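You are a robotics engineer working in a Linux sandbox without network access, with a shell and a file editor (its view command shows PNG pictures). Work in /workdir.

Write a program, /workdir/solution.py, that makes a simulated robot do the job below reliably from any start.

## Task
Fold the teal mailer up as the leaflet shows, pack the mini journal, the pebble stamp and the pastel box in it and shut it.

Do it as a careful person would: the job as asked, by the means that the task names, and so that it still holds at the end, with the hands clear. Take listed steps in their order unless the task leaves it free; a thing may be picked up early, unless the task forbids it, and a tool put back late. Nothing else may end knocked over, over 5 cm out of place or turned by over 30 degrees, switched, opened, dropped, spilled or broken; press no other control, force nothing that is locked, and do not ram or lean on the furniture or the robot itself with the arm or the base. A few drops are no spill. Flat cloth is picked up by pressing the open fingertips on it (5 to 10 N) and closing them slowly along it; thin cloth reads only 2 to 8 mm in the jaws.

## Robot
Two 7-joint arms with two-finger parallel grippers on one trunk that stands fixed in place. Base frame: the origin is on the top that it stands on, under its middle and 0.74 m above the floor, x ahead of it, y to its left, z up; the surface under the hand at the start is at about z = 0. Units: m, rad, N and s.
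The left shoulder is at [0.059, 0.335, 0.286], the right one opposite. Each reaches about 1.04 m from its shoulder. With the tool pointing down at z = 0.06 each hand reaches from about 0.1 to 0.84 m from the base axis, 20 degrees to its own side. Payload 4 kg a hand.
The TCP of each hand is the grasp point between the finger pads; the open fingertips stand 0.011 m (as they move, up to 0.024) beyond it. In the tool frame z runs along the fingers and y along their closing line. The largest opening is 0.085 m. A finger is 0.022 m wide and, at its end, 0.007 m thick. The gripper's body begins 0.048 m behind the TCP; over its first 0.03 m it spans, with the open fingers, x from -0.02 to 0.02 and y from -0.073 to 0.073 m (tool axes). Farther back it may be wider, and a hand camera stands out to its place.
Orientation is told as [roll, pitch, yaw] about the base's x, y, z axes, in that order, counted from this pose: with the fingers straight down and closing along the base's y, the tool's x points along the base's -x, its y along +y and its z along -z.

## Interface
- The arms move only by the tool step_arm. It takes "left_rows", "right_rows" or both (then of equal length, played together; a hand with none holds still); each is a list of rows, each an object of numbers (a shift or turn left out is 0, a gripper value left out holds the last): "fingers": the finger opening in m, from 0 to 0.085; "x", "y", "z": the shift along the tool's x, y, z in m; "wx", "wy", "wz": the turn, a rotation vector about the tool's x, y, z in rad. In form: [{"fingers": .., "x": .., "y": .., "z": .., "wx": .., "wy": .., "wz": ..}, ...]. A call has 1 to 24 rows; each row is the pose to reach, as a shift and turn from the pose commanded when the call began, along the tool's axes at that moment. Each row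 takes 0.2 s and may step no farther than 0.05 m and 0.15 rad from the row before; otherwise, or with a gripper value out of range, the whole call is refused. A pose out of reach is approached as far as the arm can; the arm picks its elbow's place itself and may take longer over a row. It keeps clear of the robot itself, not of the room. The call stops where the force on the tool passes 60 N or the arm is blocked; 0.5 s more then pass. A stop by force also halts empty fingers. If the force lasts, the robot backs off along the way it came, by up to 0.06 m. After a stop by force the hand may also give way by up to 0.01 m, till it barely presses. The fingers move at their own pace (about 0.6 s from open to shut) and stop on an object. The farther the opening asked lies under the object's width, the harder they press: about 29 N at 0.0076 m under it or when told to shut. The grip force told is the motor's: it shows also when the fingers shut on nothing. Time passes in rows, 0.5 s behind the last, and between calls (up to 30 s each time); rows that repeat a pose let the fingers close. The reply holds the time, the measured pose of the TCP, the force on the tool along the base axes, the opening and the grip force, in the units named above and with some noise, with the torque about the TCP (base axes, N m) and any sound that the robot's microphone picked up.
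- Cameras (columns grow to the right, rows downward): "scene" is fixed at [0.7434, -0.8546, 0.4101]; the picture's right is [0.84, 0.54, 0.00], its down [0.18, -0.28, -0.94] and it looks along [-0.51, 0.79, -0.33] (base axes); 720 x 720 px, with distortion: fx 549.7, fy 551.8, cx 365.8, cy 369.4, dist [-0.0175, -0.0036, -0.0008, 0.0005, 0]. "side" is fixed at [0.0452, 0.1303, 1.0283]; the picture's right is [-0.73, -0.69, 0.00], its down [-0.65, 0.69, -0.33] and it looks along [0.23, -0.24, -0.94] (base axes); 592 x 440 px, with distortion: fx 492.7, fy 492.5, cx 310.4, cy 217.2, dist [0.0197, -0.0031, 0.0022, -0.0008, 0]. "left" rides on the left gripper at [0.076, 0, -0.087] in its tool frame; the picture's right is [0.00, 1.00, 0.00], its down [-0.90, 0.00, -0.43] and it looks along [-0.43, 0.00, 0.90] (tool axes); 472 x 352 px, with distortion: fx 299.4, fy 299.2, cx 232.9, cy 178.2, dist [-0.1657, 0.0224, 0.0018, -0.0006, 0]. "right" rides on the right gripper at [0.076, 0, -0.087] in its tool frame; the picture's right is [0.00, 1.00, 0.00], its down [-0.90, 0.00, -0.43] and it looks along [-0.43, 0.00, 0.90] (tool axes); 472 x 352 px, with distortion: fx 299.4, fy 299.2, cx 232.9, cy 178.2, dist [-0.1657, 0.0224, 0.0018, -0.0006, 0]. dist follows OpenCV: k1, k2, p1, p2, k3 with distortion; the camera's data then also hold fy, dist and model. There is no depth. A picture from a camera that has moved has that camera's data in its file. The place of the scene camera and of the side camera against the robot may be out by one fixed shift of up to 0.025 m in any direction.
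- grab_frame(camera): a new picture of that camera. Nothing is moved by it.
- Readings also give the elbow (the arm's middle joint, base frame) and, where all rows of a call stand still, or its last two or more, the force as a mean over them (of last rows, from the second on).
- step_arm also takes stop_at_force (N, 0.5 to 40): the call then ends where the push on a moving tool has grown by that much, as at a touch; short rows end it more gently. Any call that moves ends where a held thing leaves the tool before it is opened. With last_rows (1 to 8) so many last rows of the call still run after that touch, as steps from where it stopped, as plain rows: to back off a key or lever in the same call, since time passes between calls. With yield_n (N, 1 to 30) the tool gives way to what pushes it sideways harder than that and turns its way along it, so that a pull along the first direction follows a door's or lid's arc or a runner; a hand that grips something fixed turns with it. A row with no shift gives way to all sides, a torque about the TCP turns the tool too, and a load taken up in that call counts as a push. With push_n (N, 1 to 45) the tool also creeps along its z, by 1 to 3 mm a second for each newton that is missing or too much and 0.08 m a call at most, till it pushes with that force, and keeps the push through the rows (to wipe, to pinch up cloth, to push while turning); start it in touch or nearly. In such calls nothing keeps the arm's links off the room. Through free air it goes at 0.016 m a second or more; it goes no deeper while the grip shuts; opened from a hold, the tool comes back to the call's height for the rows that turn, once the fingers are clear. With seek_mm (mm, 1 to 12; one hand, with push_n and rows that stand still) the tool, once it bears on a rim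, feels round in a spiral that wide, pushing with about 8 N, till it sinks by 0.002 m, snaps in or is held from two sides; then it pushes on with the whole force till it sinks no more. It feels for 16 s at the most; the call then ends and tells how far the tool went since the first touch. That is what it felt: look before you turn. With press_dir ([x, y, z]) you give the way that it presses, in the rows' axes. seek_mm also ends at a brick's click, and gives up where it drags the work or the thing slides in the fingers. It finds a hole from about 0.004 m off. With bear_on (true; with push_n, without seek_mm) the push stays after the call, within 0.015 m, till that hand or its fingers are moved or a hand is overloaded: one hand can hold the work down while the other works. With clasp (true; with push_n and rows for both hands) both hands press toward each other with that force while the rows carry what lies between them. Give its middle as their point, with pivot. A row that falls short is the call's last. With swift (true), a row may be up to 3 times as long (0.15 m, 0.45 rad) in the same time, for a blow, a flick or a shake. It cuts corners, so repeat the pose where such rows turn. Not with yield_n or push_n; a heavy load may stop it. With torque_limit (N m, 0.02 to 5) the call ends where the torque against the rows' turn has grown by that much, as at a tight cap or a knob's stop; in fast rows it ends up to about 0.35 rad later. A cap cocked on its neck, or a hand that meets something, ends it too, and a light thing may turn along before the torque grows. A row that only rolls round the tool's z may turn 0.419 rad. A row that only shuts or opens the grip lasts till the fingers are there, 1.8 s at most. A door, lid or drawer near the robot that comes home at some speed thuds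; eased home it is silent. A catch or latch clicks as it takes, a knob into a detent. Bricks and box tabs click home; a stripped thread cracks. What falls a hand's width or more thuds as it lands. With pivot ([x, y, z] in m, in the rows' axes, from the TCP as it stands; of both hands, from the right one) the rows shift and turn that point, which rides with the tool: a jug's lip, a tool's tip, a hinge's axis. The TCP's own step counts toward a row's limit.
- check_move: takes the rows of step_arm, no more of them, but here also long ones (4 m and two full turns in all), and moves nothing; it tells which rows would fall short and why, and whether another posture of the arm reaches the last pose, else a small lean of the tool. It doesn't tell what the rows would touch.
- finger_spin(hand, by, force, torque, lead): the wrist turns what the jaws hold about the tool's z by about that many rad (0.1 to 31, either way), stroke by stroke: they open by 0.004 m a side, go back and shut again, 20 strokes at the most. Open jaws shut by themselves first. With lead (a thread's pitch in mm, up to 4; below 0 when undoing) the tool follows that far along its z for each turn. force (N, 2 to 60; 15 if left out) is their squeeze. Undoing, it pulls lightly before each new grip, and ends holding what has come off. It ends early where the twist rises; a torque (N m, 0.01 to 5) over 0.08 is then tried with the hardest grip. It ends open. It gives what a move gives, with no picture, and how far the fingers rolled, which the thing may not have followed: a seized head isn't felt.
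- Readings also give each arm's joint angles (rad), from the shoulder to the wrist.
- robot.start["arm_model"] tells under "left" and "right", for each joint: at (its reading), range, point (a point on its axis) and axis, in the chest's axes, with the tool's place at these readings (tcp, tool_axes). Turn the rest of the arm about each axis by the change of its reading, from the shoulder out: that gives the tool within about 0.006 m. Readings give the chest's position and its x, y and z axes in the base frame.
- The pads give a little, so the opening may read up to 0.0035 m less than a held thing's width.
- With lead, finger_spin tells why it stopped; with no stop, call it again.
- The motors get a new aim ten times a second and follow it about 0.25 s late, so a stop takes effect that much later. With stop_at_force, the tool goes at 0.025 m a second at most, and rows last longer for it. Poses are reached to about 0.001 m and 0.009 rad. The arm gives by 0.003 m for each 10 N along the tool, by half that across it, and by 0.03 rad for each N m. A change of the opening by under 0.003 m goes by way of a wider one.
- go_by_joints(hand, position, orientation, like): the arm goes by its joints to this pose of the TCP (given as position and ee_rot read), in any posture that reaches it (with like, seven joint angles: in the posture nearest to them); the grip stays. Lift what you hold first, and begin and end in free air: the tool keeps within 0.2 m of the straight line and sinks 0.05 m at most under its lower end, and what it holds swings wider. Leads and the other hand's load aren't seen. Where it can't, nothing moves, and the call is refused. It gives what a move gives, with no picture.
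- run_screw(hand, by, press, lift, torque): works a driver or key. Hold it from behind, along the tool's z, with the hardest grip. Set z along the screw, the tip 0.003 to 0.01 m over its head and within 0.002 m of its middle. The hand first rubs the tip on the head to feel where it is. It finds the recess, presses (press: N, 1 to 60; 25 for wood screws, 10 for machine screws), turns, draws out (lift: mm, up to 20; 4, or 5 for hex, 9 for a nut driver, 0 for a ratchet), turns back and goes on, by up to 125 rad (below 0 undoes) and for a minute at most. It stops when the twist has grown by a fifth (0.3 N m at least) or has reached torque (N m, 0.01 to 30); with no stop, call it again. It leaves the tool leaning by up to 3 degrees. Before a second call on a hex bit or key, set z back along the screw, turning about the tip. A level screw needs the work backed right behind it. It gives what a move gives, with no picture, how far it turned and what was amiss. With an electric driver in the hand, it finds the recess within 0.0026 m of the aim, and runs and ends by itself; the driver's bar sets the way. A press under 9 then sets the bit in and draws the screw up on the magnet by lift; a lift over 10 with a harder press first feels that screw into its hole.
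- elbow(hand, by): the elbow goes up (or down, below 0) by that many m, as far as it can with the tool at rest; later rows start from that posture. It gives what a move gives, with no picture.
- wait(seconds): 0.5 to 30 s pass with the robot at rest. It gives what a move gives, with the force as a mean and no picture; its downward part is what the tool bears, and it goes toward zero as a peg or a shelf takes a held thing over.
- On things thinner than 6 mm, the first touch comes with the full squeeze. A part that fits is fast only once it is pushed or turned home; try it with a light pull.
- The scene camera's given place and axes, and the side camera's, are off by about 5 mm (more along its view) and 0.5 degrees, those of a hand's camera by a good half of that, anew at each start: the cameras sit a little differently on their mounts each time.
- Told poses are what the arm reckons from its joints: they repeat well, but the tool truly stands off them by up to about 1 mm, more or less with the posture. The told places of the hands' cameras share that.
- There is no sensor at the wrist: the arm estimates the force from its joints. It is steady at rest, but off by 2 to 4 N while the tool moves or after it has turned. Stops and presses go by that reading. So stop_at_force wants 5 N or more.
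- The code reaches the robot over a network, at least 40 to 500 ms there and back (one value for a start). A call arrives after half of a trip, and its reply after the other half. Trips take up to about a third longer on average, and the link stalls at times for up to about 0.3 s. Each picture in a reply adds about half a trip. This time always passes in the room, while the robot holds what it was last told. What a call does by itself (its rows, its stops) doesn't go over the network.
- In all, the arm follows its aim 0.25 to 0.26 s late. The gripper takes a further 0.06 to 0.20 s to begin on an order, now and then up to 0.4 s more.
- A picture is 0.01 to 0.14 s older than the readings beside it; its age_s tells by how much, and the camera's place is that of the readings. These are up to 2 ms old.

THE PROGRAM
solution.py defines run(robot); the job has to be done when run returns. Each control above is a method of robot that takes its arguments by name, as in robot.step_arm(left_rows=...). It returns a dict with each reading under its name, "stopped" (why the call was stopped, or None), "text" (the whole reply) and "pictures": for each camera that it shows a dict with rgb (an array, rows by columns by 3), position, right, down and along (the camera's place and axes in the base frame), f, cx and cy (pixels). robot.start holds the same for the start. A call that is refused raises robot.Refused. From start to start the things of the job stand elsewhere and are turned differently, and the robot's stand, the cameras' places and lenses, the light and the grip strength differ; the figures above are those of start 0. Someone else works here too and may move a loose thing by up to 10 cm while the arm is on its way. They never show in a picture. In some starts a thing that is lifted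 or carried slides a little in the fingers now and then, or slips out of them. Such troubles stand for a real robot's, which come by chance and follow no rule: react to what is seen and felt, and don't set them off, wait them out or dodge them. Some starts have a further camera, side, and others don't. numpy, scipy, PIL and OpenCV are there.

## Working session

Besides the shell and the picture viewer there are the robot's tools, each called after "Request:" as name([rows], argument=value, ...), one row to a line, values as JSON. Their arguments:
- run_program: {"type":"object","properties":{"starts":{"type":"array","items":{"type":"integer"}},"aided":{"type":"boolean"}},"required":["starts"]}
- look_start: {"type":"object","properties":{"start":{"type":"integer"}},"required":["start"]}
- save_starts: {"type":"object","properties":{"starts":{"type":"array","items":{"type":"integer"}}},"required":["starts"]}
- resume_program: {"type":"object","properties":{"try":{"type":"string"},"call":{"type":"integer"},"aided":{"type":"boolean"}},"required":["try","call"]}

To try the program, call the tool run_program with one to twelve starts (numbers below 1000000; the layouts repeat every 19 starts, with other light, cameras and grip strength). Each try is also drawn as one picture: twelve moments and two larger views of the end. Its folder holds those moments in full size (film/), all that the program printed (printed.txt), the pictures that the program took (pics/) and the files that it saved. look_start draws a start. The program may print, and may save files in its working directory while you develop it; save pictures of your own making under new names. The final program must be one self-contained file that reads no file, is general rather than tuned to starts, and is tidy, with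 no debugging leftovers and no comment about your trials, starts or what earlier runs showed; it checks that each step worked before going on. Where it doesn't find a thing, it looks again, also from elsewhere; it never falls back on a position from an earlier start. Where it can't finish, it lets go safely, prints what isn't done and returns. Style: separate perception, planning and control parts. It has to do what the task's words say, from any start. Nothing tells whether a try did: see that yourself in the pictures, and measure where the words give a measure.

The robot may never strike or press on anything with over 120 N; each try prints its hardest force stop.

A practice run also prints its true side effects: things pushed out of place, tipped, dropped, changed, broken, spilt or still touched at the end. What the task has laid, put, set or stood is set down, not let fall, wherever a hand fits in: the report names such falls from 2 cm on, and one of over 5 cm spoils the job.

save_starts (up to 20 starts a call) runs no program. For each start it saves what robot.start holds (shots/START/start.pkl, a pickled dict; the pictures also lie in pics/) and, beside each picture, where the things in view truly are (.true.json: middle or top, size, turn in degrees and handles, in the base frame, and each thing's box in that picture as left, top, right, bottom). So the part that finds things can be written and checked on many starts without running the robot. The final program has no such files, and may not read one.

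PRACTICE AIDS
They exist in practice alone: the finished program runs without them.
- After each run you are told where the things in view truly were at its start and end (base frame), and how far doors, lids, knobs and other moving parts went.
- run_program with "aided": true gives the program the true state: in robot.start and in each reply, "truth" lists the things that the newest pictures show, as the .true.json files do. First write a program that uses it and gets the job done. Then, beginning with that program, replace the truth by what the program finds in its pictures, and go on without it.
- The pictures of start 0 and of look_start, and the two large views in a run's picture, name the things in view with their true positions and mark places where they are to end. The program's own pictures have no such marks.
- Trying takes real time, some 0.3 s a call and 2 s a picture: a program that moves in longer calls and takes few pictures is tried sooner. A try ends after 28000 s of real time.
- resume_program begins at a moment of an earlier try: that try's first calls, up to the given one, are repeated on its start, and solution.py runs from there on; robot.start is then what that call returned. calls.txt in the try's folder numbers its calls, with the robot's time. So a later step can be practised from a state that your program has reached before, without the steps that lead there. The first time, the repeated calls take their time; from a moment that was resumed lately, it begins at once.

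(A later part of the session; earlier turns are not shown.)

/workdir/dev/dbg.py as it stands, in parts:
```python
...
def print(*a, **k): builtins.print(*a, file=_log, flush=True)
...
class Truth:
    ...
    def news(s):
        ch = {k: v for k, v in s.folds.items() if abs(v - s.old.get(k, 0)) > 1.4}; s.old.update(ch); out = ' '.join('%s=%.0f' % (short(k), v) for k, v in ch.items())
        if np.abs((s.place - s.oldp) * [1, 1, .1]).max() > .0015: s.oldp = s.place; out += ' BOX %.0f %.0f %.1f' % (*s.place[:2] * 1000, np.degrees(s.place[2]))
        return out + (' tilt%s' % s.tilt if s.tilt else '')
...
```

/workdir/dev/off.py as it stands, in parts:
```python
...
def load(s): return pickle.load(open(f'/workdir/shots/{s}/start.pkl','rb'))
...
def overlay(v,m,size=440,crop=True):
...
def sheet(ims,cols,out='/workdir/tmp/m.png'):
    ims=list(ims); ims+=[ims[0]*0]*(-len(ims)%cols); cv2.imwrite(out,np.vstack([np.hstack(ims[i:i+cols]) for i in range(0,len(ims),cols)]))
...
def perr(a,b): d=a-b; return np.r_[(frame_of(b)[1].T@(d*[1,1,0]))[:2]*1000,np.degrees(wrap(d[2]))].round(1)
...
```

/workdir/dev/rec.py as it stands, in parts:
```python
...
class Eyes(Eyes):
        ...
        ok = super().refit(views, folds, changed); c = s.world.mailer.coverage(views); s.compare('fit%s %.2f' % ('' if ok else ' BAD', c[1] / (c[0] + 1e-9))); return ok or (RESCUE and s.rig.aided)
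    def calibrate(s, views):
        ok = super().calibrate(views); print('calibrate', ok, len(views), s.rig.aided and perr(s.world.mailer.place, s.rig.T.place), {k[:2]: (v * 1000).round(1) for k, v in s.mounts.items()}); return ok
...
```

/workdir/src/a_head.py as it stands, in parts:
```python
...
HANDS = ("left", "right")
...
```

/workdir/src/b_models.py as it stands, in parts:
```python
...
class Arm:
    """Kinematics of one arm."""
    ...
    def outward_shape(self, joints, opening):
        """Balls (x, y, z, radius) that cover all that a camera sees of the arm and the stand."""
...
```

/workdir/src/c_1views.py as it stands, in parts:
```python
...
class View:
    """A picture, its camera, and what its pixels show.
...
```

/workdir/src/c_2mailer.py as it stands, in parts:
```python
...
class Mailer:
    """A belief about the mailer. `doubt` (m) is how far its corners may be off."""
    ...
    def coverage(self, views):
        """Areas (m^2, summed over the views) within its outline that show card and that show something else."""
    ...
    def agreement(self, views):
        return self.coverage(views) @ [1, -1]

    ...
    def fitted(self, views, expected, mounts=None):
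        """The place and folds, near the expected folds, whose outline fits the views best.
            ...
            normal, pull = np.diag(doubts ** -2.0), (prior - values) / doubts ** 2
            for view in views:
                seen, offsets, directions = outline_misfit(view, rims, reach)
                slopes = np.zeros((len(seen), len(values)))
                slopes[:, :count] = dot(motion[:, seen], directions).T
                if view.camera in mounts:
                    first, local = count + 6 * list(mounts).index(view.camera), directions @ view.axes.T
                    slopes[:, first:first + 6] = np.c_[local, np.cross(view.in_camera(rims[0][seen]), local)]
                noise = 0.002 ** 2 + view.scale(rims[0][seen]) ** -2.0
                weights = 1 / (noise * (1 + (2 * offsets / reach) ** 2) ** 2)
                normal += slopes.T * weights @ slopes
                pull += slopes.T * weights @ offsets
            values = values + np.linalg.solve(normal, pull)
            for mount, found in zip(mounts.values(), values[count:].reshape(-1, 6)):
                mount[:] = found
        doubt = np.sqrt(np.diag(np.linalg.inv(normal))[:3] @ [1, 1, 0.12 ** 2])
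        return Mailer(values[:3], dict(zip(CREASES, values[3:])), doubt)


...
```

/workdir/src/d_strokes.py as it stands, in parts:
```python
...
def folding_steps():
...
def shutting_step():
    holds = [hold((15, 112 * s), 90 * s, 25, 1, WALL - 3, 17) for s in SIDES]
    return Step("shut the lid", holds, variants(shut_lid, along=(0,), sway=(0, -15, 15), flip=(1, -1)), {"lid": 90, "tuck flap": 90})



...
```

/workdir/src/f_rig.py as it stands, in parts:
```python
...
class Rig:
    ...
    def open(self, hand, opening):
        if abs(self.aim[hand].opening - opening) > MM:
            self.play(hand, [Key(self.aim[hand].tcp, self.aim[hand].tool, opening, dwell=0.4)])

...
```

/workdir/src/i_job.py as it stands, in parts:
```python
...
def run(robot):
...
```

```bash
cd /workdir && cat > dev/lg2.py <<'E'
"""compact log: python3 dev/lg2.py runs/021_start36 ..."""
import sys,re
for d in sys.argv[1:]:
    print('==',d); out=[]
    for l in open(d+'/log.txt'):
        l=re.sub(' +',' ',l.strip()).replace('[ ','[')
        l=l.replace('; the commanded pose is now the measured one','').replace(' (the readings are from after the stop)','').replace('the force on the tool passed its limit at','FORCE')
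        if l.startswith('##'):
            m=re.match(r'## (.*) call (\d+) t(\d+)',l); out.append('\n#'+m[1].replace('the ','')+' c'+m[2]); continue
        if l.startswith('calibrate'): out.append(l.split('{')[0]); continue
        if l.startswith('margin'):
            _,m,h=l.split(); out.append('m%s%s'%(m,h[0])); continue
        if l.startswith('fit'):
            m=re.match(r'fit( BAD)? ([\d.]+) (?:\[(.*?)\] )?d([\d.]+)(.*)',l); e=[float(x) for x in (m[3] or '0 0 0').split()]; mis,_,news=m[5].partition('|')
            big=[x for x in mis.split() if ':' in x and abs(eval(x.split(':')[1].replace('/','-(')+')'))>18]
            if m[1] or float(m[2])>.07 or max(map(abs,e[:2]))>2 or abs(e[2])>1 or big: out.append('<%s%s %s %s>'%(m[1] or '',m[2],m[3] or '',' '.join(big)))
            if news.strip(): out.append(news.strip())
            continue
        if l.startswith('VERDICT'):
            p=l.split(); out.append('V%s%s'%(p[1][0],p[2])); continue
        if l.startswith('find'):
            out.append(re.sub(r" \['.*'\]",'',l).replace('find ','f:').replace('mini ','').replace(' box','').replace('pebble ','')); continue
        if l.startswith('min ') or l.startswith('pas ') or l.startswith('peb '):
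            l='; '.join(x.strip().replace(' tilt0','').replace(' yaw0','') for x in l.split(';') if ' z6 ' not in x or abs(int(x.split()[2]))<100)
        out.append(l.replace(' give ',''))
    print(' '.join(out))
E
python3 dev/lg2.py runs/021_start36 runs/021_start21 runs/021_start28
```

```text
== runs/021_start36
calibrate True 6 [2.1 -0.8 -0.4]  f:journal 0.87 [-4. 2.6 0.5] f:board 0.53 [-4.3 -1.4 -1.5] calibrate True 12 [0.1 0.4 -0.3]  f:journal 0.87 [-1.1 -0.8 0.5] f:board 0.42 [114.4 76. -13.5] m30r m29l 
#prise front wall c46 m30r BOX 345 -194 -4.6 .in[8 3 3] w0 .lift[-1 0 0] w0 BOX 340 -194 -1.5 VF-0 Attempt 1 failed: couldn't prise the front wall 
#prise front wall c77 m30r BOX 341 -196 -1.5 .in[10 1 3] w0 .lift[9 0 6] w0 front=52 BOX 337 -196 -0.2 VT52 
#prise tuck flap c97 m23l .in[-12 -1 3] w0 .lift[-12 -1 5] w0 tuck=53 VT52 
#raise back wall c116 m15l .pinch[0 0 0] w3 back=45 tuck=21 VT46 
#crease back wall c137 m15l <0.04 0.3 0.4 -0.4 rbe:-43/1> back=90 lid=-41 lbe=-43 tuck=18 VT89 
#crease front wall c158 m29l <0.04 0.8 1.1 -0.3 rbe:-44/1> <0.03 -0.2 1.6 -0.5 rbe:-44/1> lwt=2 <0.04 0.1 1.8 -0.1 rbe:-44/1> front=90 rfe=-22 lfe=-22 VT90 
#fold right front ear c178 m12l <0.04 -0.3 0.9 -0.4 rbe:-44/1> <0.04 -0.7 1. -0.3 rbe:-43/1> front=86 rfe=90 rbe=-43 VT87 
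#fold right back ear c197 m-1000N SLIDE from [0.338 -0.195 -0.009] front=90 back=86 BOX 323 -337 -2.6 SLID to [0.322 -0.337 -0.049] t448 m20l back=83 rbe=90 VT90 
#fold left front ear c235 m31r front=86 lfe=91 VT88 
#fold left back ear c256 m31r <0.03 0.2 0.2 -0.2 lbe:128/91> lbe=91 VT128 
#prise left inner wall c274 m-1000N SLIDE from [0.323 -0.339 -0.047] front=90 back=82 BOX 353 -243 -15.4 SLID to [0.352 -0.242 -0.273] t581 m26r BOX 353 -245 -15.5 .in[0 -8 2] w0 .lift[0 -4 4] w0 liw=51 BOX 359 -243 -17.4 VT51 
#raise left outer wall c312 m29r .pinch[0 -2 1] w3 low=48 lwt=1 liw=25 VT49 
#iron left wall top c332 m16r back=86 low=52 lwt=56 liw=31 VT52 
#roll left inner wall c352 m29r BOX 360 -244 -17.4 .shut[0 -1 -1] w9 stopped in row 19 (right hand): the held thing left the tool .press[-1 0 17] w0 heard: click, click low=90 lwt=94 liw=86 lid=-39 lbe=90 VT88 
#prise right inner wall c373 m27l .in[1 10 3] w0 .lift[1 6 5] w0 riw=53 BOX 362 -246 -18.1 VT56 
#raise right outer wall c394 m29l .pinch[-1 0 1] w3 <0.04 -0. 1.5 -0.3 row:48/0> riw=29 VT48 MISMATCH Attempt 1 failed: couldn't raise the right outer wall 
#raise right outer wall c415 m29l <0.06 0. 1.3 -0.3 row:0/28 riw:78/20> row=28 riw=20 <0.06 -1.4 1.5 -0.3 row:0/29 riw:79/20> .pinch[0 -6 0] w3 .None[0 0 0] w3 stopped in row 6 (right hand): FORCE 63 N Attempt 2 failed: the left hand: stopped in row 6 (right hand): FORCE 63 N 
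#raise right outer wall c432 m29l < BAD0.15 0.4 3.7 0.1 row:0/48 riw:79/28> row=48 riw=28 BOX 360 -248 -18.1 RESCUE < BAD0.05 -0. 0. 0. > .pinch[0 0 1] w0 riw=31 VT49 
#iron right wall top c454 m29l riw=33 rwt=58 VT54 
#roll right inner wall c474 m29l row=52 .shut[1 -1 -2] w10 .press[1 -2 15] w0 heard: click, click row=90 riw=87 rwt=93 VT89 
#fold right lid wing c495 m-1000N SLIDE from [0.361 -0.246 -0.323] BOX 351 -298 -8.5 SLID to [0.35 -0.297 -0.153] t924 m19l <0.04 -2.5 0.2 -0.2 > .None[0 0 0] w0 stopped in row 7 (right hand): FORCE 62 N Attempt 1 failed: the right hand: stopped in row 7 (right hand): FORCE 62 N 
#fold right lid wing c519 m18l .None[0 0 0] w0 stopped in row 7 (right hand): FORCE 60 N Attempt 2 failed: the right hand: stopped in row 7 (right hand): FORCE 60 N 
#fold right lid wing c526 m18l <0.03 -2.6 0.7 -0.2 > .None[0 0 0] w22 stopped in row 15 (right hand): FORCE 60 N Attempt 3 failed: the left hand: stopped in row 15 (right hand): FORCE 60 N 
#fold right lid wing c539 m19l <0.04 -1.8 0.6 0.3 rlw:-4/75> back=89 lid=-16 rlw=75 BOX 349 -295 -13.9 .None[0 0 0] w0 stopped in row 7 (right hand): FORCE 61 N Attempt 4 failed: the right hand: stopped in row 7 (right hand): FORCE 61 N 
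#fold right lid wing c549 m-3l SLIDE from [0.347 -0.294 -0.238] <0.04 0.6 0.5 -0.1 rlw:-0/75> <0.06 0.7 0.5 -0.2 rlw:1/75> BOX 357 -301 -5.2 SLID to [0.358 -0.301 -0.095] t1001 m15l <0.05 -1.9 1. -0.9 rlw:2/75> .None[0 0 0] w0 stopped in row 7 (right hand): FORCE 60 N Attempt 5 failed: the right hand: stopped in row 7 (right hand): FORCE 60 N Stopped (too many failed attempts). Not done: fold it up, pack it, shut it. 
#end c572 
== runs/021_start21
calibrate False 6 [-0.6 2.7 0. ]  f:journal 0.87 [-1.4 1.5 0.5] f:board 0.62 [-3.8 2.2 0. ] calibrate True 12 [-1.1 0.6 0.2]  f:journal 0.87 [-1.8 -1. 0.5] f:board 0.62 [-4.1 2.5 0. ] m-1r m30l 
#prise tuck flap c44 m30l BOX 239 -412 -137.4 .in[-12 1 2] w0 .lift[-12 0 4] w0 tuck=53 VT52 
#prise front wall c65 m-1r SLIDE from [0.24 -0.411 -2.395] BOX 305 -325 172.9 SLID to [0.306 -0.324 -3.258] t210 m30l .in[13 0 2] w0 .lift[12 0 4] w0 front=54 VT55 
#raise back wall c100 m30r BOX 306 -326 173.2 .pinch[0 0 1] w3 tuck=19 back=48 BOX 308 -327 173.9 VT49 
#crease back wall c120 m18r BOX 308 -329 173.7 <0.05 -0.4 0.1 0.5 rbe:-45/0> tuck=17 lid=-34 back=91 lbe=-44 VT90 
#crease front wall c142 m29l rbe=-44 <0.03 -0.1 -0.5 0.3 rbe:-14/-44> rwt=2 <0.05 -0.7 -0.2 0.3 rbe:-4/-44> rfe=-28 front=92 lfe=-28 VT92 
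#fold right front ear c165 m12r <0.05 -1.2 0.1 0.5 rbe:-4/-44> <0.05 -0.5 -0.4 0.  rbe:-4/-44> BOX 309 -331 174.0 <0.04 -0.8 1.4 0.6 rbe:-4/-44> rfe=90 front=86 VT88 
#fold right back ear c184 m25r <0.04 -0.1 1.2 0.7 rbe:-2/-44> <0.04 0. 0.3 0.4 rbe:-1/-44> <0.03 -0.6 1.5 0.3 rbe:118/91> rbe=91 back=84 VT118 
#fold left front ear c203 m16l lfe=92 VT94 
#fold left back ear c224 m-1000N SLIDE from [0.31 -0.331 -3.247] lid=-36 back=81 lbe=-36 front=90 BOX 266 -234 98.7 SLID to [0.267 -0.234 -4.553] t522 m27r BOX 266 -236 98.8 back=83 lbe=88 VT91 
#prise left inner wall c262 m27r .in[-2 -8 4] w0 .lift[-2 -6 6] w0 liw=53 BOX 266 -238 98.8 VT54 
#raise left outer wall c284 m29r .pinch[0 -1 1] w3 low=48 liw=29 VT50 
#iron left wall top c305 m29r BOX 266 -241 99.1 back=86 lwt=56 liw=31 VT50 
#roll left inner wall c326 m29r <0.04 -2.4 -0.9 -0.1 > .None[0 1 0] w9 heard: click, click .shut[0 1 0] w9 stopped in row 24 (right hand): the held thing left the tool heard: click, click .press[1 0 15] w0 low=90 lwt=95 liw=84 lfe=90 VT89 
#prise right inner wall c348 m-1000N SLIDE from [0.266 -0.243 -4.548] BOX 266 -242 99.1 <0.05 1.2 2.1 0.4 > BOX 422 -265 34.2 SLID to [0.422 -0.263 -5.68 ] t747 m27l .in[0 9 2] w0 .lift[0 4 5] w0 riw=52 VT57 
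#raise right outer wall c388 m31l .pinch[1 0 1] w3 <0.04 1.2 1.5 0.8 row:49/0> riw=28 rwt=1 VT49 MISMATCH Attempt 1 failed: couldn't raise the right outer wall 
#raise right outer wall c408 m31l <0.04 1.3 1.5 0.4 riw:74/19 row:0/29> riw=19 rwt=-1 row=29 <0.06 1.5 1.5 0.4 riw:53/18 row:0/29> .pinch[0 -5 1] w3 riw=27 rwt=1 BOX 425 -264 34.9 VT45 
#iron right wall top c428 m29l <0.05 1.4 1.4 0.3 row:53/29> riw=34 rwt=58 VT56 
#roll right inner wall c449 m29l row=52 rbe=89 .shut[1 -1 -2] w9 .press[0 -1 15] w0 heard: click, click riw=89 rwt=90 row=90 BOX 427 -264 35.1 VT89 
#fold right lid wing c471 m29l <0.08 -0.7 1.7 0.7 > <0.09 0.9 1.9 0.5 > <0.10 0.2 0.3 -0.1 > rlw=90 lid=-15 back=90 VT88 
#fold left lid wing c491 m26r <0.07 1.2 2.5 0.3 > <0.08 1.7 3.2 0.4 > BOX 429 -266 35.0 RESCUE lid=-14 llw=93 VT85 
#fold tuck flap c513 m27l <0.08 2.1 2.1 0.3 > liw=86 BOX 427 -264 36.2 .pinch[-1 0 0] w3 tuck=58 lid=-36 back=88 lwt=93 VT59 
#pack mini journal c537 f:journal 0.86 [-2.3 -0.2 0.5] m30r <0.08 1.8 3. 0.4 > f:journal 0.83 [0.7 1.7 2. ] m30r < BAD0.13 2.1 3. 0.2 > RESCUE .low[-1 0 1] w56 min -4 20 z7 yaw-1 .open[-1 0 1] w61 min -4 20 z3 yaw1 .push[0 0 1] w0 min -3 48 z3 yaw-0 f:journal 0.83 [0.8 -1.4 1.5] min -3 48 z3 yaw-0 
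#pack pastel box c578 f:pastel 0.80 [-0.5 -3.5 1.5] m30r <0.04 2.1 3.1 0.2 > RESCUE f:pastel 0.91 [-0.1 3.2 1.5] m30r < BAD0.20 0. -0. 0. > .low[-1 0 0] w40 min -3 48 z3 yaw-0; pas -2 -21 z4 yaw-1 .open[-1 0 0] w48 min -3 48 z3 yaw-0; pas -2 -21 z3 yaw-0 .push[0 0 -1] w0 min -5 51 z3 yaw5; pas -2 -55 z3 yaw-0 f:pastel 0.90 [0.3 -1.1 0. ] min -5 50 z3 yaw5; pas -2 -55 z3 yaw-0 
#pack pebble stamp c617 f:stamp 0.89 [0.6 0.1 0.5] m30r <0.08 2.2 3. 0.  > RESCUE f:stamp 0.83 [0.7 2.1 0.5] m30r <0.11 -1.1 1.7 0.4 > .low[-1 0 5] w36 min -5 50 z3 yaw5; pas -2 -55 z3 yaw-0; peb -4 2 z14 yaw1 .open[0 0 4] w41 min -5 53 z3 yaw5; pas -2 -55 z3 yaw-0; peb -4 1 z3 yaw1 f:stamp 0.74 [0.4 -1.8 0.5] min -5 53 z3 yaw5; pas -2 -55 z3 yaw-0; peb -4 1 z3 yaw1 
#shut lid c654 m29r .press[-1 -3 3] w63 <0.07 2.3 2.2 0.2 > tuck=87 lid=92 back=90 VT90 The mailer is folded, packed and shut. 
#end c675 min -6 53 z3 yaw5; pas -2 -55 z3 yaw-0; peb -4 1 z3 yaw1
== runs/021_start28
calibrate False 6 [1.9 2.9 0. ]  f:journal 0.83 [-2. -3.4 -0.5] f:board 0.62 [-3.1 -5.1 -1. ] calibrate True 12 [-0.3 -0.5 0.1]  f:journal 0.87 [-1.5 0.1 -0.5] f:board 0.58 [0.1 6.6 -1. ] m30l m11r 
#prise front wall c45 m30l BOX 238 247 19.2 .in[12 0 2] w0 .lift[9 0 5] w0 front=52 VT52 
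#prise tuck flap c66 m8r SLIDE from [0.236 0.247 0.334] BOX 345 237 6.1 SLID to [0.345 0.237 0.107] t234 m9r .in[-12 1 3] w0 .lift[-15 1 2] w0 .None[0 0 0] w0 stopped in row 3 (left hand): FORCE 60 N Attempt 1 failed: the right hand: stopped in row 3 (left hand): FORCE 60 N 
#prise tuck flap c98 m9r tuck=15 .in[-11 0 3] w0 .lift[-11 -2 -5] w0 tuck=53 BOX 347 239 7.6 VT52 
#raise back wall c117 m18r .pinch[1 0 1] w3 back=47 tuck=21 VT48 
#crease back wall c137 m30r <0.04 0.8 -1.8 -0.1 rbe:-42/0> lbe=-42 back=90 lid=-40 tuck=17 VT89 
#crease front wall c158 m29l <0.04 0.3 -1.1 0.  rbe:-44/0> <0.04 -0.8 -1. -0.1 rbe:-44/0> lwt=2 BOX 349 239 7.8 <0.04 -0.3 -0.5 -0.1 rbe:-44/0> lfe=-20 front=90 rfe=-20 BOX 341 241 10.6 VT90 
#fold right front ear c178 m20l <0.04 -0.3 0.1 -0.2 rbe:-32/0> <0.04 -0.4 0.1 0.  rbe:-32/0> front=85 rbe=-42 rfe=91 VT105 
#fold right back ear c197 m5l SLIDE from [0.341 0.242 0.181] front=90 back=87 BOX 348 254 10.5 SLID to [0.349 0.253 0.181] t428 m11l <0.03 0.2 0.1 -0.2 rbe:121/92> back=83 rbe=92 VT121 
#fold left front ear c232 m29r lfe=92 front=84 VT90 
#fold left back ear c253 m17r lbe=90 VT93 
#prise left inner wall c271 m26r .in[1 -11 2] w0 .lift[1 -1 2] w0 <0.09 0.7 -0.4 -0.1 > liw=54 VT52 
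#raise left outer wall c293 m29r .pinch[0 -2 0] w3 liw=29 low=48 VT47 
#iron left wall top c314 m29r liw=31 lwt=49 low=53 VT48 
#roll left inner wall c334 m29r .shut[0 -1 -2] w10 .press[0 2 15] w0 heard: click, click liw=92 lwt=88 low=90 lfe=89 VT89 
#prise right inner wall c355 m7l SLIDE from [0.35 0.254 0.183] front=90 BOX 363 239 9.1 SLID to [0.363 0.239 0.16 ] t673 m24l BOX 363 241 9.1 .in[0 9 2] w0 .lift[0 5 4] w0 riw=52 BOX 368 238 10.5 VT52 
#raise right outer wall c392 m29l .pinch[0 2 0] w3 <0.03 -0.3 -0.8 0.2 row:49/0> riw=24 VT49 MISMATCH Attempt 1 failed: couldn't raise the right outer wall 
#raise right outer wall c413 m29l <0.04 0.6 -1.2 -0.2 riw:79/18 row:0/30> riw=18 row=30 <0.05 0.4 -1.1 -0.1 riw:71/18 row:0/30> .pinch[1 0 1] w3 riw=21 BOX 368 242 10.7 VT48 
#iron right wall top c433 m26l row=47 back=86 riw=30 row=52 rwt=58 VT56 
#roll right inner wall c453 m29l rbe=90 .shut[1 0 -1] w9 stopped in row 15 (left hand): the held thing left the tool .press[1 -1 17] w0 heard: click, click riw=86 lid=-38 row=90 rwt=95 rfe=90 BOX 370 243 11.1 VT89 
#fold right lid wing c474 m7l SLIDE from [0.369 0.242 0.195] BOX 366 291 9.7 SLID to [0.366 0.29 0.171] t845 m29l back=90 lid=-16 rlw=95 BOX 368 292 8.3 VT93 
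#fold left lid wing c508 m23r <0.08 -0.6 -0. 0.8 > <0.08 -0.2 -0.4 0.4 > <0.08 -0.8 0.5 0.2 > llw=91 lid=-12 rwt=93 VT90 
#fold tuck flap c531 m29r <0.09 -0.7 -2.2 0.1 > <0.10 -0.2 -1.7 0.2 > riw=87 BOX 370 289 9.0 .pinch[0 0 0] w3 <0.05 -1.1 -0.3 0.4 tuck:142/57> back=85 lid=-32 tuck=57 VT142 
#pack mini journal c554 f:journal 0.86 [-1.9 -0.1 -0.5] m29l <0.09 0.5 0.2 0.  tuck:102/57> f:journal 0.80 [-1.9 -1.6 -0.5] m29l < BAD0.14 1.6 0.2 -0.5 tuck:102/57> .low[1 0 0] w55 min -2 20 z8 yaw-1 .open[1 0 1] w61 min -2 20 z3 yaw-1 .push[1 0 0] w0 min -2 48 z3 yaw-1 <0.07 -0.2 -0. 0.1 tuck:102/57> f:journal 0.87 [-0. -0.7 0. ] min -2 48 z3 yaw-1 
#pack pastel box c595 f:pastel 0.89 [0.1 1.6 0.5] m29l <0.09 1.7 0. 0.  tuck:104/57> f:pastel 0.85 [-1. 0.5 0.5] m29l < BAD0.21 1.4 0.4 -0.4 tuck:104/57> .low[0 0 0] w40 min -2 48 z3 yaw-1; pas -2 -20 z5 yaw-1 .open[1 0 -1] w48 min -2 48 z3 yaw-1; pas -2 -20 z3 .push[1 2 5] w0 min -2 49 z3 yaw-0; pas -2 -22 z3 yaw1 <0.07 -0.5 0.1 0.5 tuck:89/57> BOX 372 277 9.3 f:pastel 0.90 [-0.3 -0. 0.5] min -2 49 z3 yaw-0; pas -2 -22 z3 yaw1 
#pack pebble stamp c635 f:stamp 0.86 [-1.4 -1.6 -0.5] m29l <0.09 1.3 0.1 0.1 tuck:104/57> f:stamp 0.83 [-1.6 -0.6 -0.5] m29l <0.12 -0.6 0.2 0.5 tuck:105/57> .low[0 0 11] w36 min -2 49 z3 yaw-0; pas -2 -22 z3 yaw1; peb -4 1 z20 yaw-0 tilt1 .open[0 0 4] w41 min -1 45 z3 yaw-0; pas -2 -22 z3 yaw-0; peb -5 -0 z13 yaw-0 tilt21 <0.06 -0.4 0. 0.5 tuck:103/57> f:stamp 0.43 None f:stamp 0.43 None min -1 50 z3 yaw-0; pas -1 -29 z3 yaw2; peb -4 4 z2 yaw-0 tilt48 Attempt 1 failed: the pebble stamp doesn't show 
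#pack pebble stamp c676 f:stamp 0.43 None f:stamp 0.50 None f:stamp 0.44 None f:stamp 0.50 None f:stamp 0.42 None min -1 50 z3 yaw-0; pas -1 -29 z3 yaw2; peb -4 4 z2 yaw-0 tilt48 Attempt 2 failed: the pebble stamp doesn't show 
#pack pebble stamp c699 f:stamp 0.44 None f:stamp 0.50 None f:stamp 0.44 None f:stamp 0.47 None f:stamp 0.43 None min -1 50 z3 yaw-0; pas -1 -29 z3 yaw2; peb -4 4 z2 yaw-0 tilt48 Attempt 3 failed: the pebble stamp doesn't show 
#pack pebble stamp c720 f:stamp 0.44 None f:stamp 0.50 None f:stamp 0.44 None f:stamp 0.46 None f:stamp 0.43 None min -1 50 z3 yaw-0; pas -1 -29 z3 yaw2; peb -4 4 z2 yaw-0 tilt48 Attempt 4 failed: the pebble stamp doesn't show 
#pack pebble stamp c741 f:stamp 0.44 None f:stamp 0.50 None f:stamp 0.44 None f:stamp 0.47 None f:stamp 0.43 None min -1 50 z3 yaw-0; pas -1 -29 z3 yaw2; peb -4 4 z2 yaw-0 tilt48 Attempt 5 failed: the pebble stamp doesn't show Stopped (too many failed attempts). Not done: pack it, shut it. 
#end c762 min -1 50 z3 yaw-0; pas -1 -29 z3 yaw2; peb -4 4 z2 yaw-0 tilt48
```

View /workdir/runs/021_start21/film.png

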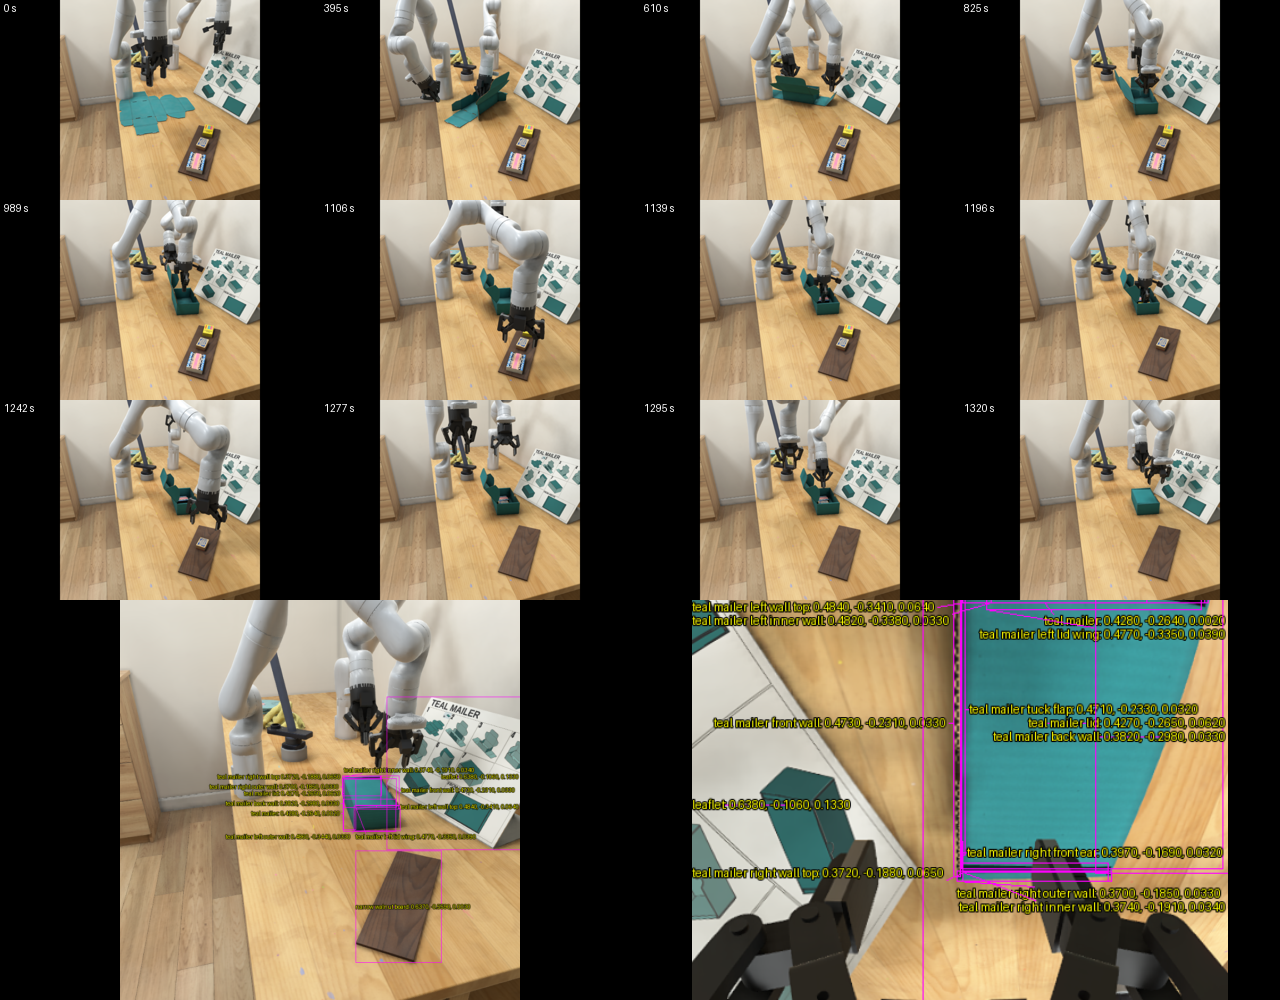

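```bash
cd /workdir && cat > dev/rp.py <<'E'
"""replay helpers for recorded runs"""
exec(open('/workdir/dev/off.py').read())
def records(f):
    out=[]
    with open(f,'rb') as h:
        while True:
            try: out.append(pickle.load(h))
            except Exception: return out
class Run:
    def __init__(s,d):
        s.d=d if '/' in d else glob.glob('/workdir/runs/'+d)[0]; s.files=sorted(glob.glob(s.d+'/rec*.pkl')); st=records(s.files[0])[0]
        s.arms={h:Arm(st['arm_model'][h],np.array(st['chest position'])) for h in HANDS}
    def view(s,r,mount=None):
        shape=np.vstack([s.arms[h].outward_shape(r['q'][h],r['w'][h]) for h in HANDS])
        return View(r['camera'],dict(r['pic'],rgb=cv2.imdecode(r['jpg'],1)),r['mount'] if mount is None else mount,shape)
    def batches(s,k):
        R=[r for r in records(s.files[k]) if 'batch' in r]
        return [list(g) for _,g in itertools.groupby(R,key=lambda r:r['batch'])]
    def views(s,b): return [s.view(r) for r in b]
def short(n): return {'lid':'lid','tuck flap':'tuck','front wall':'front','back wall':'back'}.get(n) or ''.join(w[0] for w in n.split())
STEPS={s.name:s for s in folding_steps()+[shutting_step()]}
E
cat > tmp/t1.py <<'E'
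exec(open('/workdir/dev/rp.py').read())
r=Run('021_start21')
for k in range(len(r.files)):
    B=r.batches(k)
    if B and B[0][0]['tag']=='pack pastel box':
        b=[b for b in B if len(b)>=3][0]; V=r.views(b); x=b[-1]
        m=Mailer(*x['belief']).fitted(V,x['expected']); print(perr(m.place,x['place']),[v.camera for v in V],[v.mount*1000 for v in V])
        for v in V: mm=Mailer(*x['belief']).fitted([v],x['expected']); print(v.camera,perr(mm.place,x['place']),mm.doubt,mm.coverage([v]))
        sheet([overlay(v,Mailer(x['place'],x['folds']),400) for v in V],4)
E
export OMP_NUM_THREADS=1 OPENBLAS_NUM_THREADS=1; python3 tmp/t1.py; du -sh runs/021_start21; df -h /workdir | tail -1; head -c 600 runs/021_start21/calls.txt
```

```text
[2.1 3.1 0.3] ['scene', 'side', 'left', 'right'] [array([-8.103,  6.507,  0.247, -7.038, 15.728, -3.171]), array([ 1.329,  6.616,  2.65 ,  1.303, -1.896,  0.439]), array([ 1.162, -0.536, -1.344, -3.836, -4.296,  0.566]), array([ 0.142, -4.679,  5.333, -8.792, -3.442,  1.407])]
scene [2.2 6.4 0.1] 0.0011815362484101893 [0.014 0.001]
side [2.4 2.5 0.2] 0.0011932898567658082 [0.017 0.001]
left [-0.6  1.7  0.5] 0.030724582991474434 [0. 0.]
right [-0.6  0.3  0.5] 0.023408184711594004 [0. 0.]
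175M	runs/021_start21
/dev/vda        252G  2.6G   79G   4% /
1 0.2 s grab_frame
2 0.8 s grab_frame
3 1.2 s grab_frame
4 1.7 s grab_frame
5 3.5 s step_arm
6 5.0 s step_arm
7 5.3 s grab_frame
8 5.8 s grab_frame
9 24.6 s grab_frame
10 25.1 s grab_frame
11 33.2 s go_by_joints
12 40.0 s go_by_joints
13 40.3 s grab_frame
14 41.6 s go_by_joints
15 51.9 s go_by_joints
16 52.2 s grab_frame
17 53.4 s go_by_joints
18 58.5 s go_by_joints
19 58.9 s grab_frame
20 60.1 s go_by_joints
21 71.0 s go_by_joints
22 71.3 s grab_frame
23 78.7 s go_by_joints
24 86.5 s go_by_joints
25 86.9 s grab_frame
26 89.5 s go_by_joints
27 104.3 s go_by_joints
28 104.6 s grab_frame
29 107.
```

View /workdir/tmp/m.png

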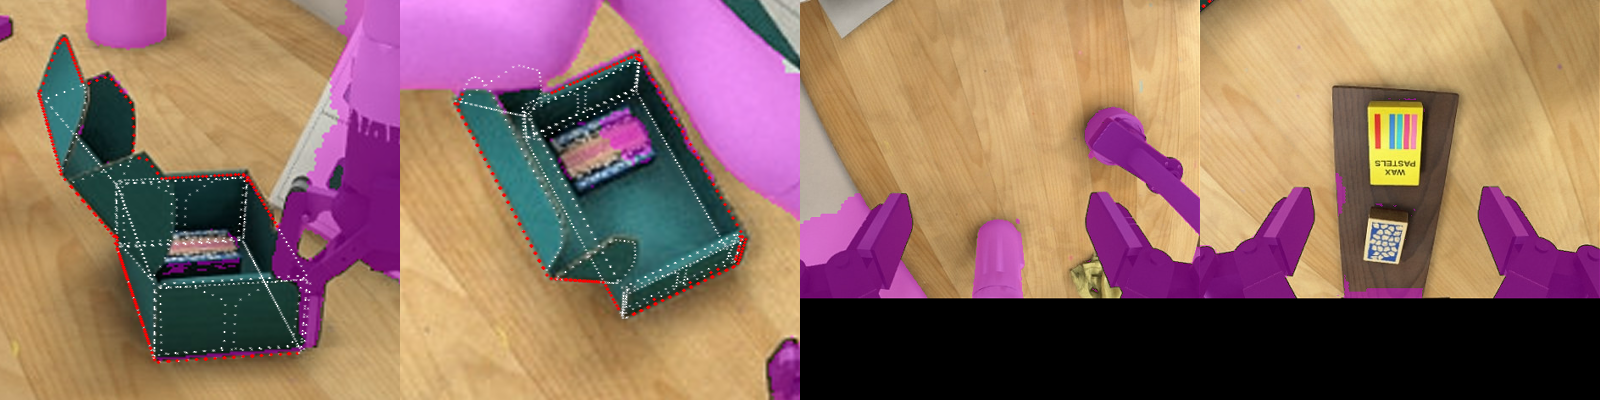

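```bash
cd /workdir && cat > dev/ev.py <<'E'
"""fit errors over recorded looks: python3 dev/ev.py run... (env P = python patch expr)"""
exec(open('/workdir/dev/rp.py').read())
import os
src=open('/workdir/src/c_2mailer.py').read()
def variant(h,f,noise):
    s=src.replace("""                normal += slopes.T * weights @ slopes
                pull += slopes.T * weights @ offsets
""","""                shared = directions.T * weights
                slip = %r if view.camera in HANDS else %r
                weights = np.diag(weights) - shared.T @ np.linalg.solve(shared @ directions + np.eye(3) / slip ** 2, shared)
                normal += slopes.T @ weights @ slopes
                pull += slopes.T @ weights @ offsets
"""%(h,f)).replace('noise = 0.002 ** 2','noise = %r ** 2'%noise)
    g=dict(globals()); exec(s,g); return g['Mailer']
VAR=[variant(1e-6,1e-6,.002),variant(1e-6,.003,.002),variant(.001,.003,.002),variant(.001,.002,.001)]
for d in sys.argv[1:]:
    r=Run(d); E=[]; ev=[]
    for k in range(1,len(r.files)):
        B=[b for b in r.batches(k) if len(b)>=3]
        for b in B[-2:]:
            x=b[-1]; V=r.views(b); ex=dict(x['expected']); st=STEPS.get(x['tag']); after=st and b is B[-1]
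            g=dict(x['belief'][1])
            if after: ex|=st.leaves; g|=st.leaves
            ms=[M(x['belief'][0],g).fitted(V,ex) for M in VAR]
            E.append([np.r_[perr(m.place,x['place']),m.doubt*1000] for m in ms])
            if after:
                c=next(iter(st.leaves)); m=ms[0]; ev.append('%s:%.0f'%(short(c),1e4*(m.agreement(V)-replace(m,folds=m.folds|{c:x['expected'].get(c,0)}).agreement(V))))
    E=np.abs(np.array(E)); print(d,len(E),*ev)
    for i in range(len(VAR)): print('  ',i,'p50',np.percentile(E[:,i],50,0).round(1),'p90',np.percentile(E[:,i],90,0).round(1),'p98',np.percentile(E[:,i],98,0).round(1))
E
export OMP_NUM_THREADS=1 OPENBLAS_NUM_THREADS=1; (python3 dev/ev.py 021_start21 021_start28 > tmp/a.txt 2>&1 &  python3 dev/ev.py 021_start33 021_start36 > tmp/b.txt 2>&1; wait); cat tmp/a.txt tmp/b.txt
```

```text
021_start21 50 tuck:30 front:117 back:388 back:548 front:245 rfe:41 rbe:18 lfe:28 lbe:17 liw:119 low:207 lwt:36 low:90 riw:104 row:83 row:71 rwt:45 row:64 rlw:83 llw:34 tuck:151 lid:331
   0 p50 [0.9 1.2 0.3 0.6] p90 [1.8 2.  0.5 0.7] p98 [2.3 2.3 0.6 0.8]
   1 p50 [1.4 0.8 0.3 0.9] p90 [2.9 2.1 0.6 1.3] p98 [3.3 3.3 0.7 1.5]
   2 p50 [1.2 0.7 0.3 1.4] p90 [1.9 1.7 0.6 1.7] p98 [2.4 2.8 0.6 1.9]
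   3 p50 [1.1 0.6 0.3 1.1] p90 [1.7 1.6 0.5 1.4] p98 [2.2 2.5 0.6 1.4]
021_start28 50 front:305 tuck:-80 tuck:130 back:373 back:504 front:216 rfe:26 rbe:12 lfe:48 lbe:40 liw:150 low:128 lwt:21 low:43 riw:111 row:75 row:70 rwt:37 row:53 rlw:84 llw:52 tuck:176
   0 p50 [0.4 0.7 0.1 0.5] p90 [0.9 1.4 0.4 0.7] p98 [1.2 1.5 0.5 0.7]
   1 p50 [0.6 1.  0.1 0.8] p90 [1.7 1.7 0.3 1.1] p98 [2.1 2.3 0.5 1.4]
   2 p50 [0.6 0.8 0.1 1.4] p90 [1.3 1.7 0.3 1.6] p98 [1.8 1.9 0.4 1.8]
   3 p50 [0.4 0.8 0.1 1.1] p90 [1.2 1.7 0.3 1.3] p98 [1.4 1.9 0.4 1.3]
021_start33 57 front:345 tuck:-0 tuck:0 tuck:49 back:407 back:590 front:232 rfe:27 rbe:47 lfe:35 lbe:21 liw:80 low:95 lwt:69 low:66 riw:100 row:124 row:42 row:91 row:111 rwt:11 row:51 rlw:87 llw:41 tuck:137 lid:416
   0 p50 [0.6 0.3 0.1 0.6] p90 [1.  1.2 0.3 0.7] p98 [1.7 2.1 0.4 0.8]
   1 p50 [1.1 0.6 0.1 0.8] p90 [2.3 1.6 0.4 1.1] p98 [3.9 2.3 0.5 1.4]
   2 p50 [1.  0.6 0.1 1.3] p90 [2.2 1.6 0.3 1.6] p98 [3.1 2.1 0.4 1.7]
   3 p50 [1.  0.7 0.1 1.1] p90 [1.9 1.5 0.3 1.3] p98 [3.2 2.2 0.4 1.4]
021_start36 48 front:-239 front:303 tuck:162 back:281 back:611 front:175 rfe:40 rbe:27 lfe:15 lbe:34 liw:108 low:156 lwt:43 low:72 riw:130 row:159 row:85 row:156 rwt:42 row:53 rlw:-27 rlw:-25 rlw:-37 rlw:45 rlw:51
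   0 p50 [0.4 0.9 0.3 0.6] p90 [1.6 1.6 0.5 0.8] p98 [2.3 1.8 0.7 0.9]
   1 p50 [0.8 0.9 0.3 0.8] p90 [2.1 1.6 0.5 1.1] p98 [3.  1.7 0.6 1.3]
   2 p50 [0.6 0.7 0.3 1.3] p90 [1.2 1.2 0.5 1.6] p98 [1.5 1.5 0.6 1.8]
   3 p50 [0.6 0.7 0.3 1.1] p90 [1.2 1.2 0.5 1.3] p98 [1.6 1.7 0.6 1.3]
```

```bash
cd /workdir && cat > tmp/t1.py <<'E'
exec(open('/workdir/dev/rp.py').read())
for d in ('021_start33','021_start21'):
  r=Run(d); o=[]
  for k in range(5,len(r.files)):
    B=r.batches(k)
    if B: x=B[-1][-1]; o.append('%s:%s/%s'%(''.join(w[0] for w in x['tag'].replace('the ','').split()),x['folds'].get('front wall'),x['folds'].get('back wall')))
  print(*o)
E
python3 tmp/t1.py; python3 - <<'E'
import json,glob
j=json.load(open(glob.glob('/workdir/shots/0/pics/*side*.true.json')[0]))
for x in (j['things'] if isinstance(j,dict) else j):
    if x['name'] in('teal mailer','teal mailer inside','teal mailer front wall'): print(x)
E
ls runs/021_start33/film | tail -4
```

```text
rbw:53.5/46.8 cbw:53.4/91.0 cfw:92.3/90.8 frfe:86.6/88.5 frbe:86.6/84.1 flfe:86.6/84.1 flbe:86.6/83.7 pliw:86.6/83.7 rlow:86.6/83.7 ilwt:86.1/84.3 rliw:86.1/84.3 priw:86.1/84.3 rrow:86.0/84.3 rrow:86.0/84.3 rrow:86.0/84.3 rrow:86.0/84.3 irwt:86.2/86.0 rriw:86.2/86.0 frlw:86.2/90.1 fllw:86.2/90.2 ftf:86.2/89.9 pmj:86.2/89.9 ppb:86.2/89.9 pps:86.2/89.9 sl:85.2/91.2 e:85.2/91.2
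cfw:91.8/90.7 frfe:85.9/89.8 frbe:85.9/84.0 flfe:85.4/84.0 flbe:90.2/82.6 pliw:90.2/82.5 rlow:90.2/82.5 ilwt:90.2/85.9 rliw:90.1/85.9 priw:90.2/85.8 rrow:90.2/85.8 rrow:90.2/85.8 irwt:90.1/86.2 rriw:90.1/86.2 frlw:90.1/90.0 fllw:90.1/90.3 ftf:90.1/88.5 pmj:90.1/88.5 ppb:90.1/88.5 pps:90.1/88.5 sl:90.1/90.2 e:90.1/90.2
{'name': 'teal mailer', 'centre': [0.308, -0.208, 0.002], 'size': [0.196, 0.113, 0.003], 'yaw': 67.0, 'tilt': 0, 'foot_top_z': [0.0, 0.003], 'box': [279, 159, 380, 236]}
{'name': 'teal mailer inside', 'top': [0.304, -0.207, 0.003], 'size': [0.152, 0.086], 'yaw': 67.0}
{'name': 'teal mailer front wall', 'centre': [0.389, -0.242, 0.002], 'moves': 'turns', 'axis': [-0.39, -0.92, 0.0], 'pivot': [0.36, -0.23, 0.002], 'now': 0.0, 'shut_open': [90.0, 0.0], 'box': [268, 137, 356, 190]}
08_1295s.png
09_1304s.png
10_1328s.png
11_1350s.png
```

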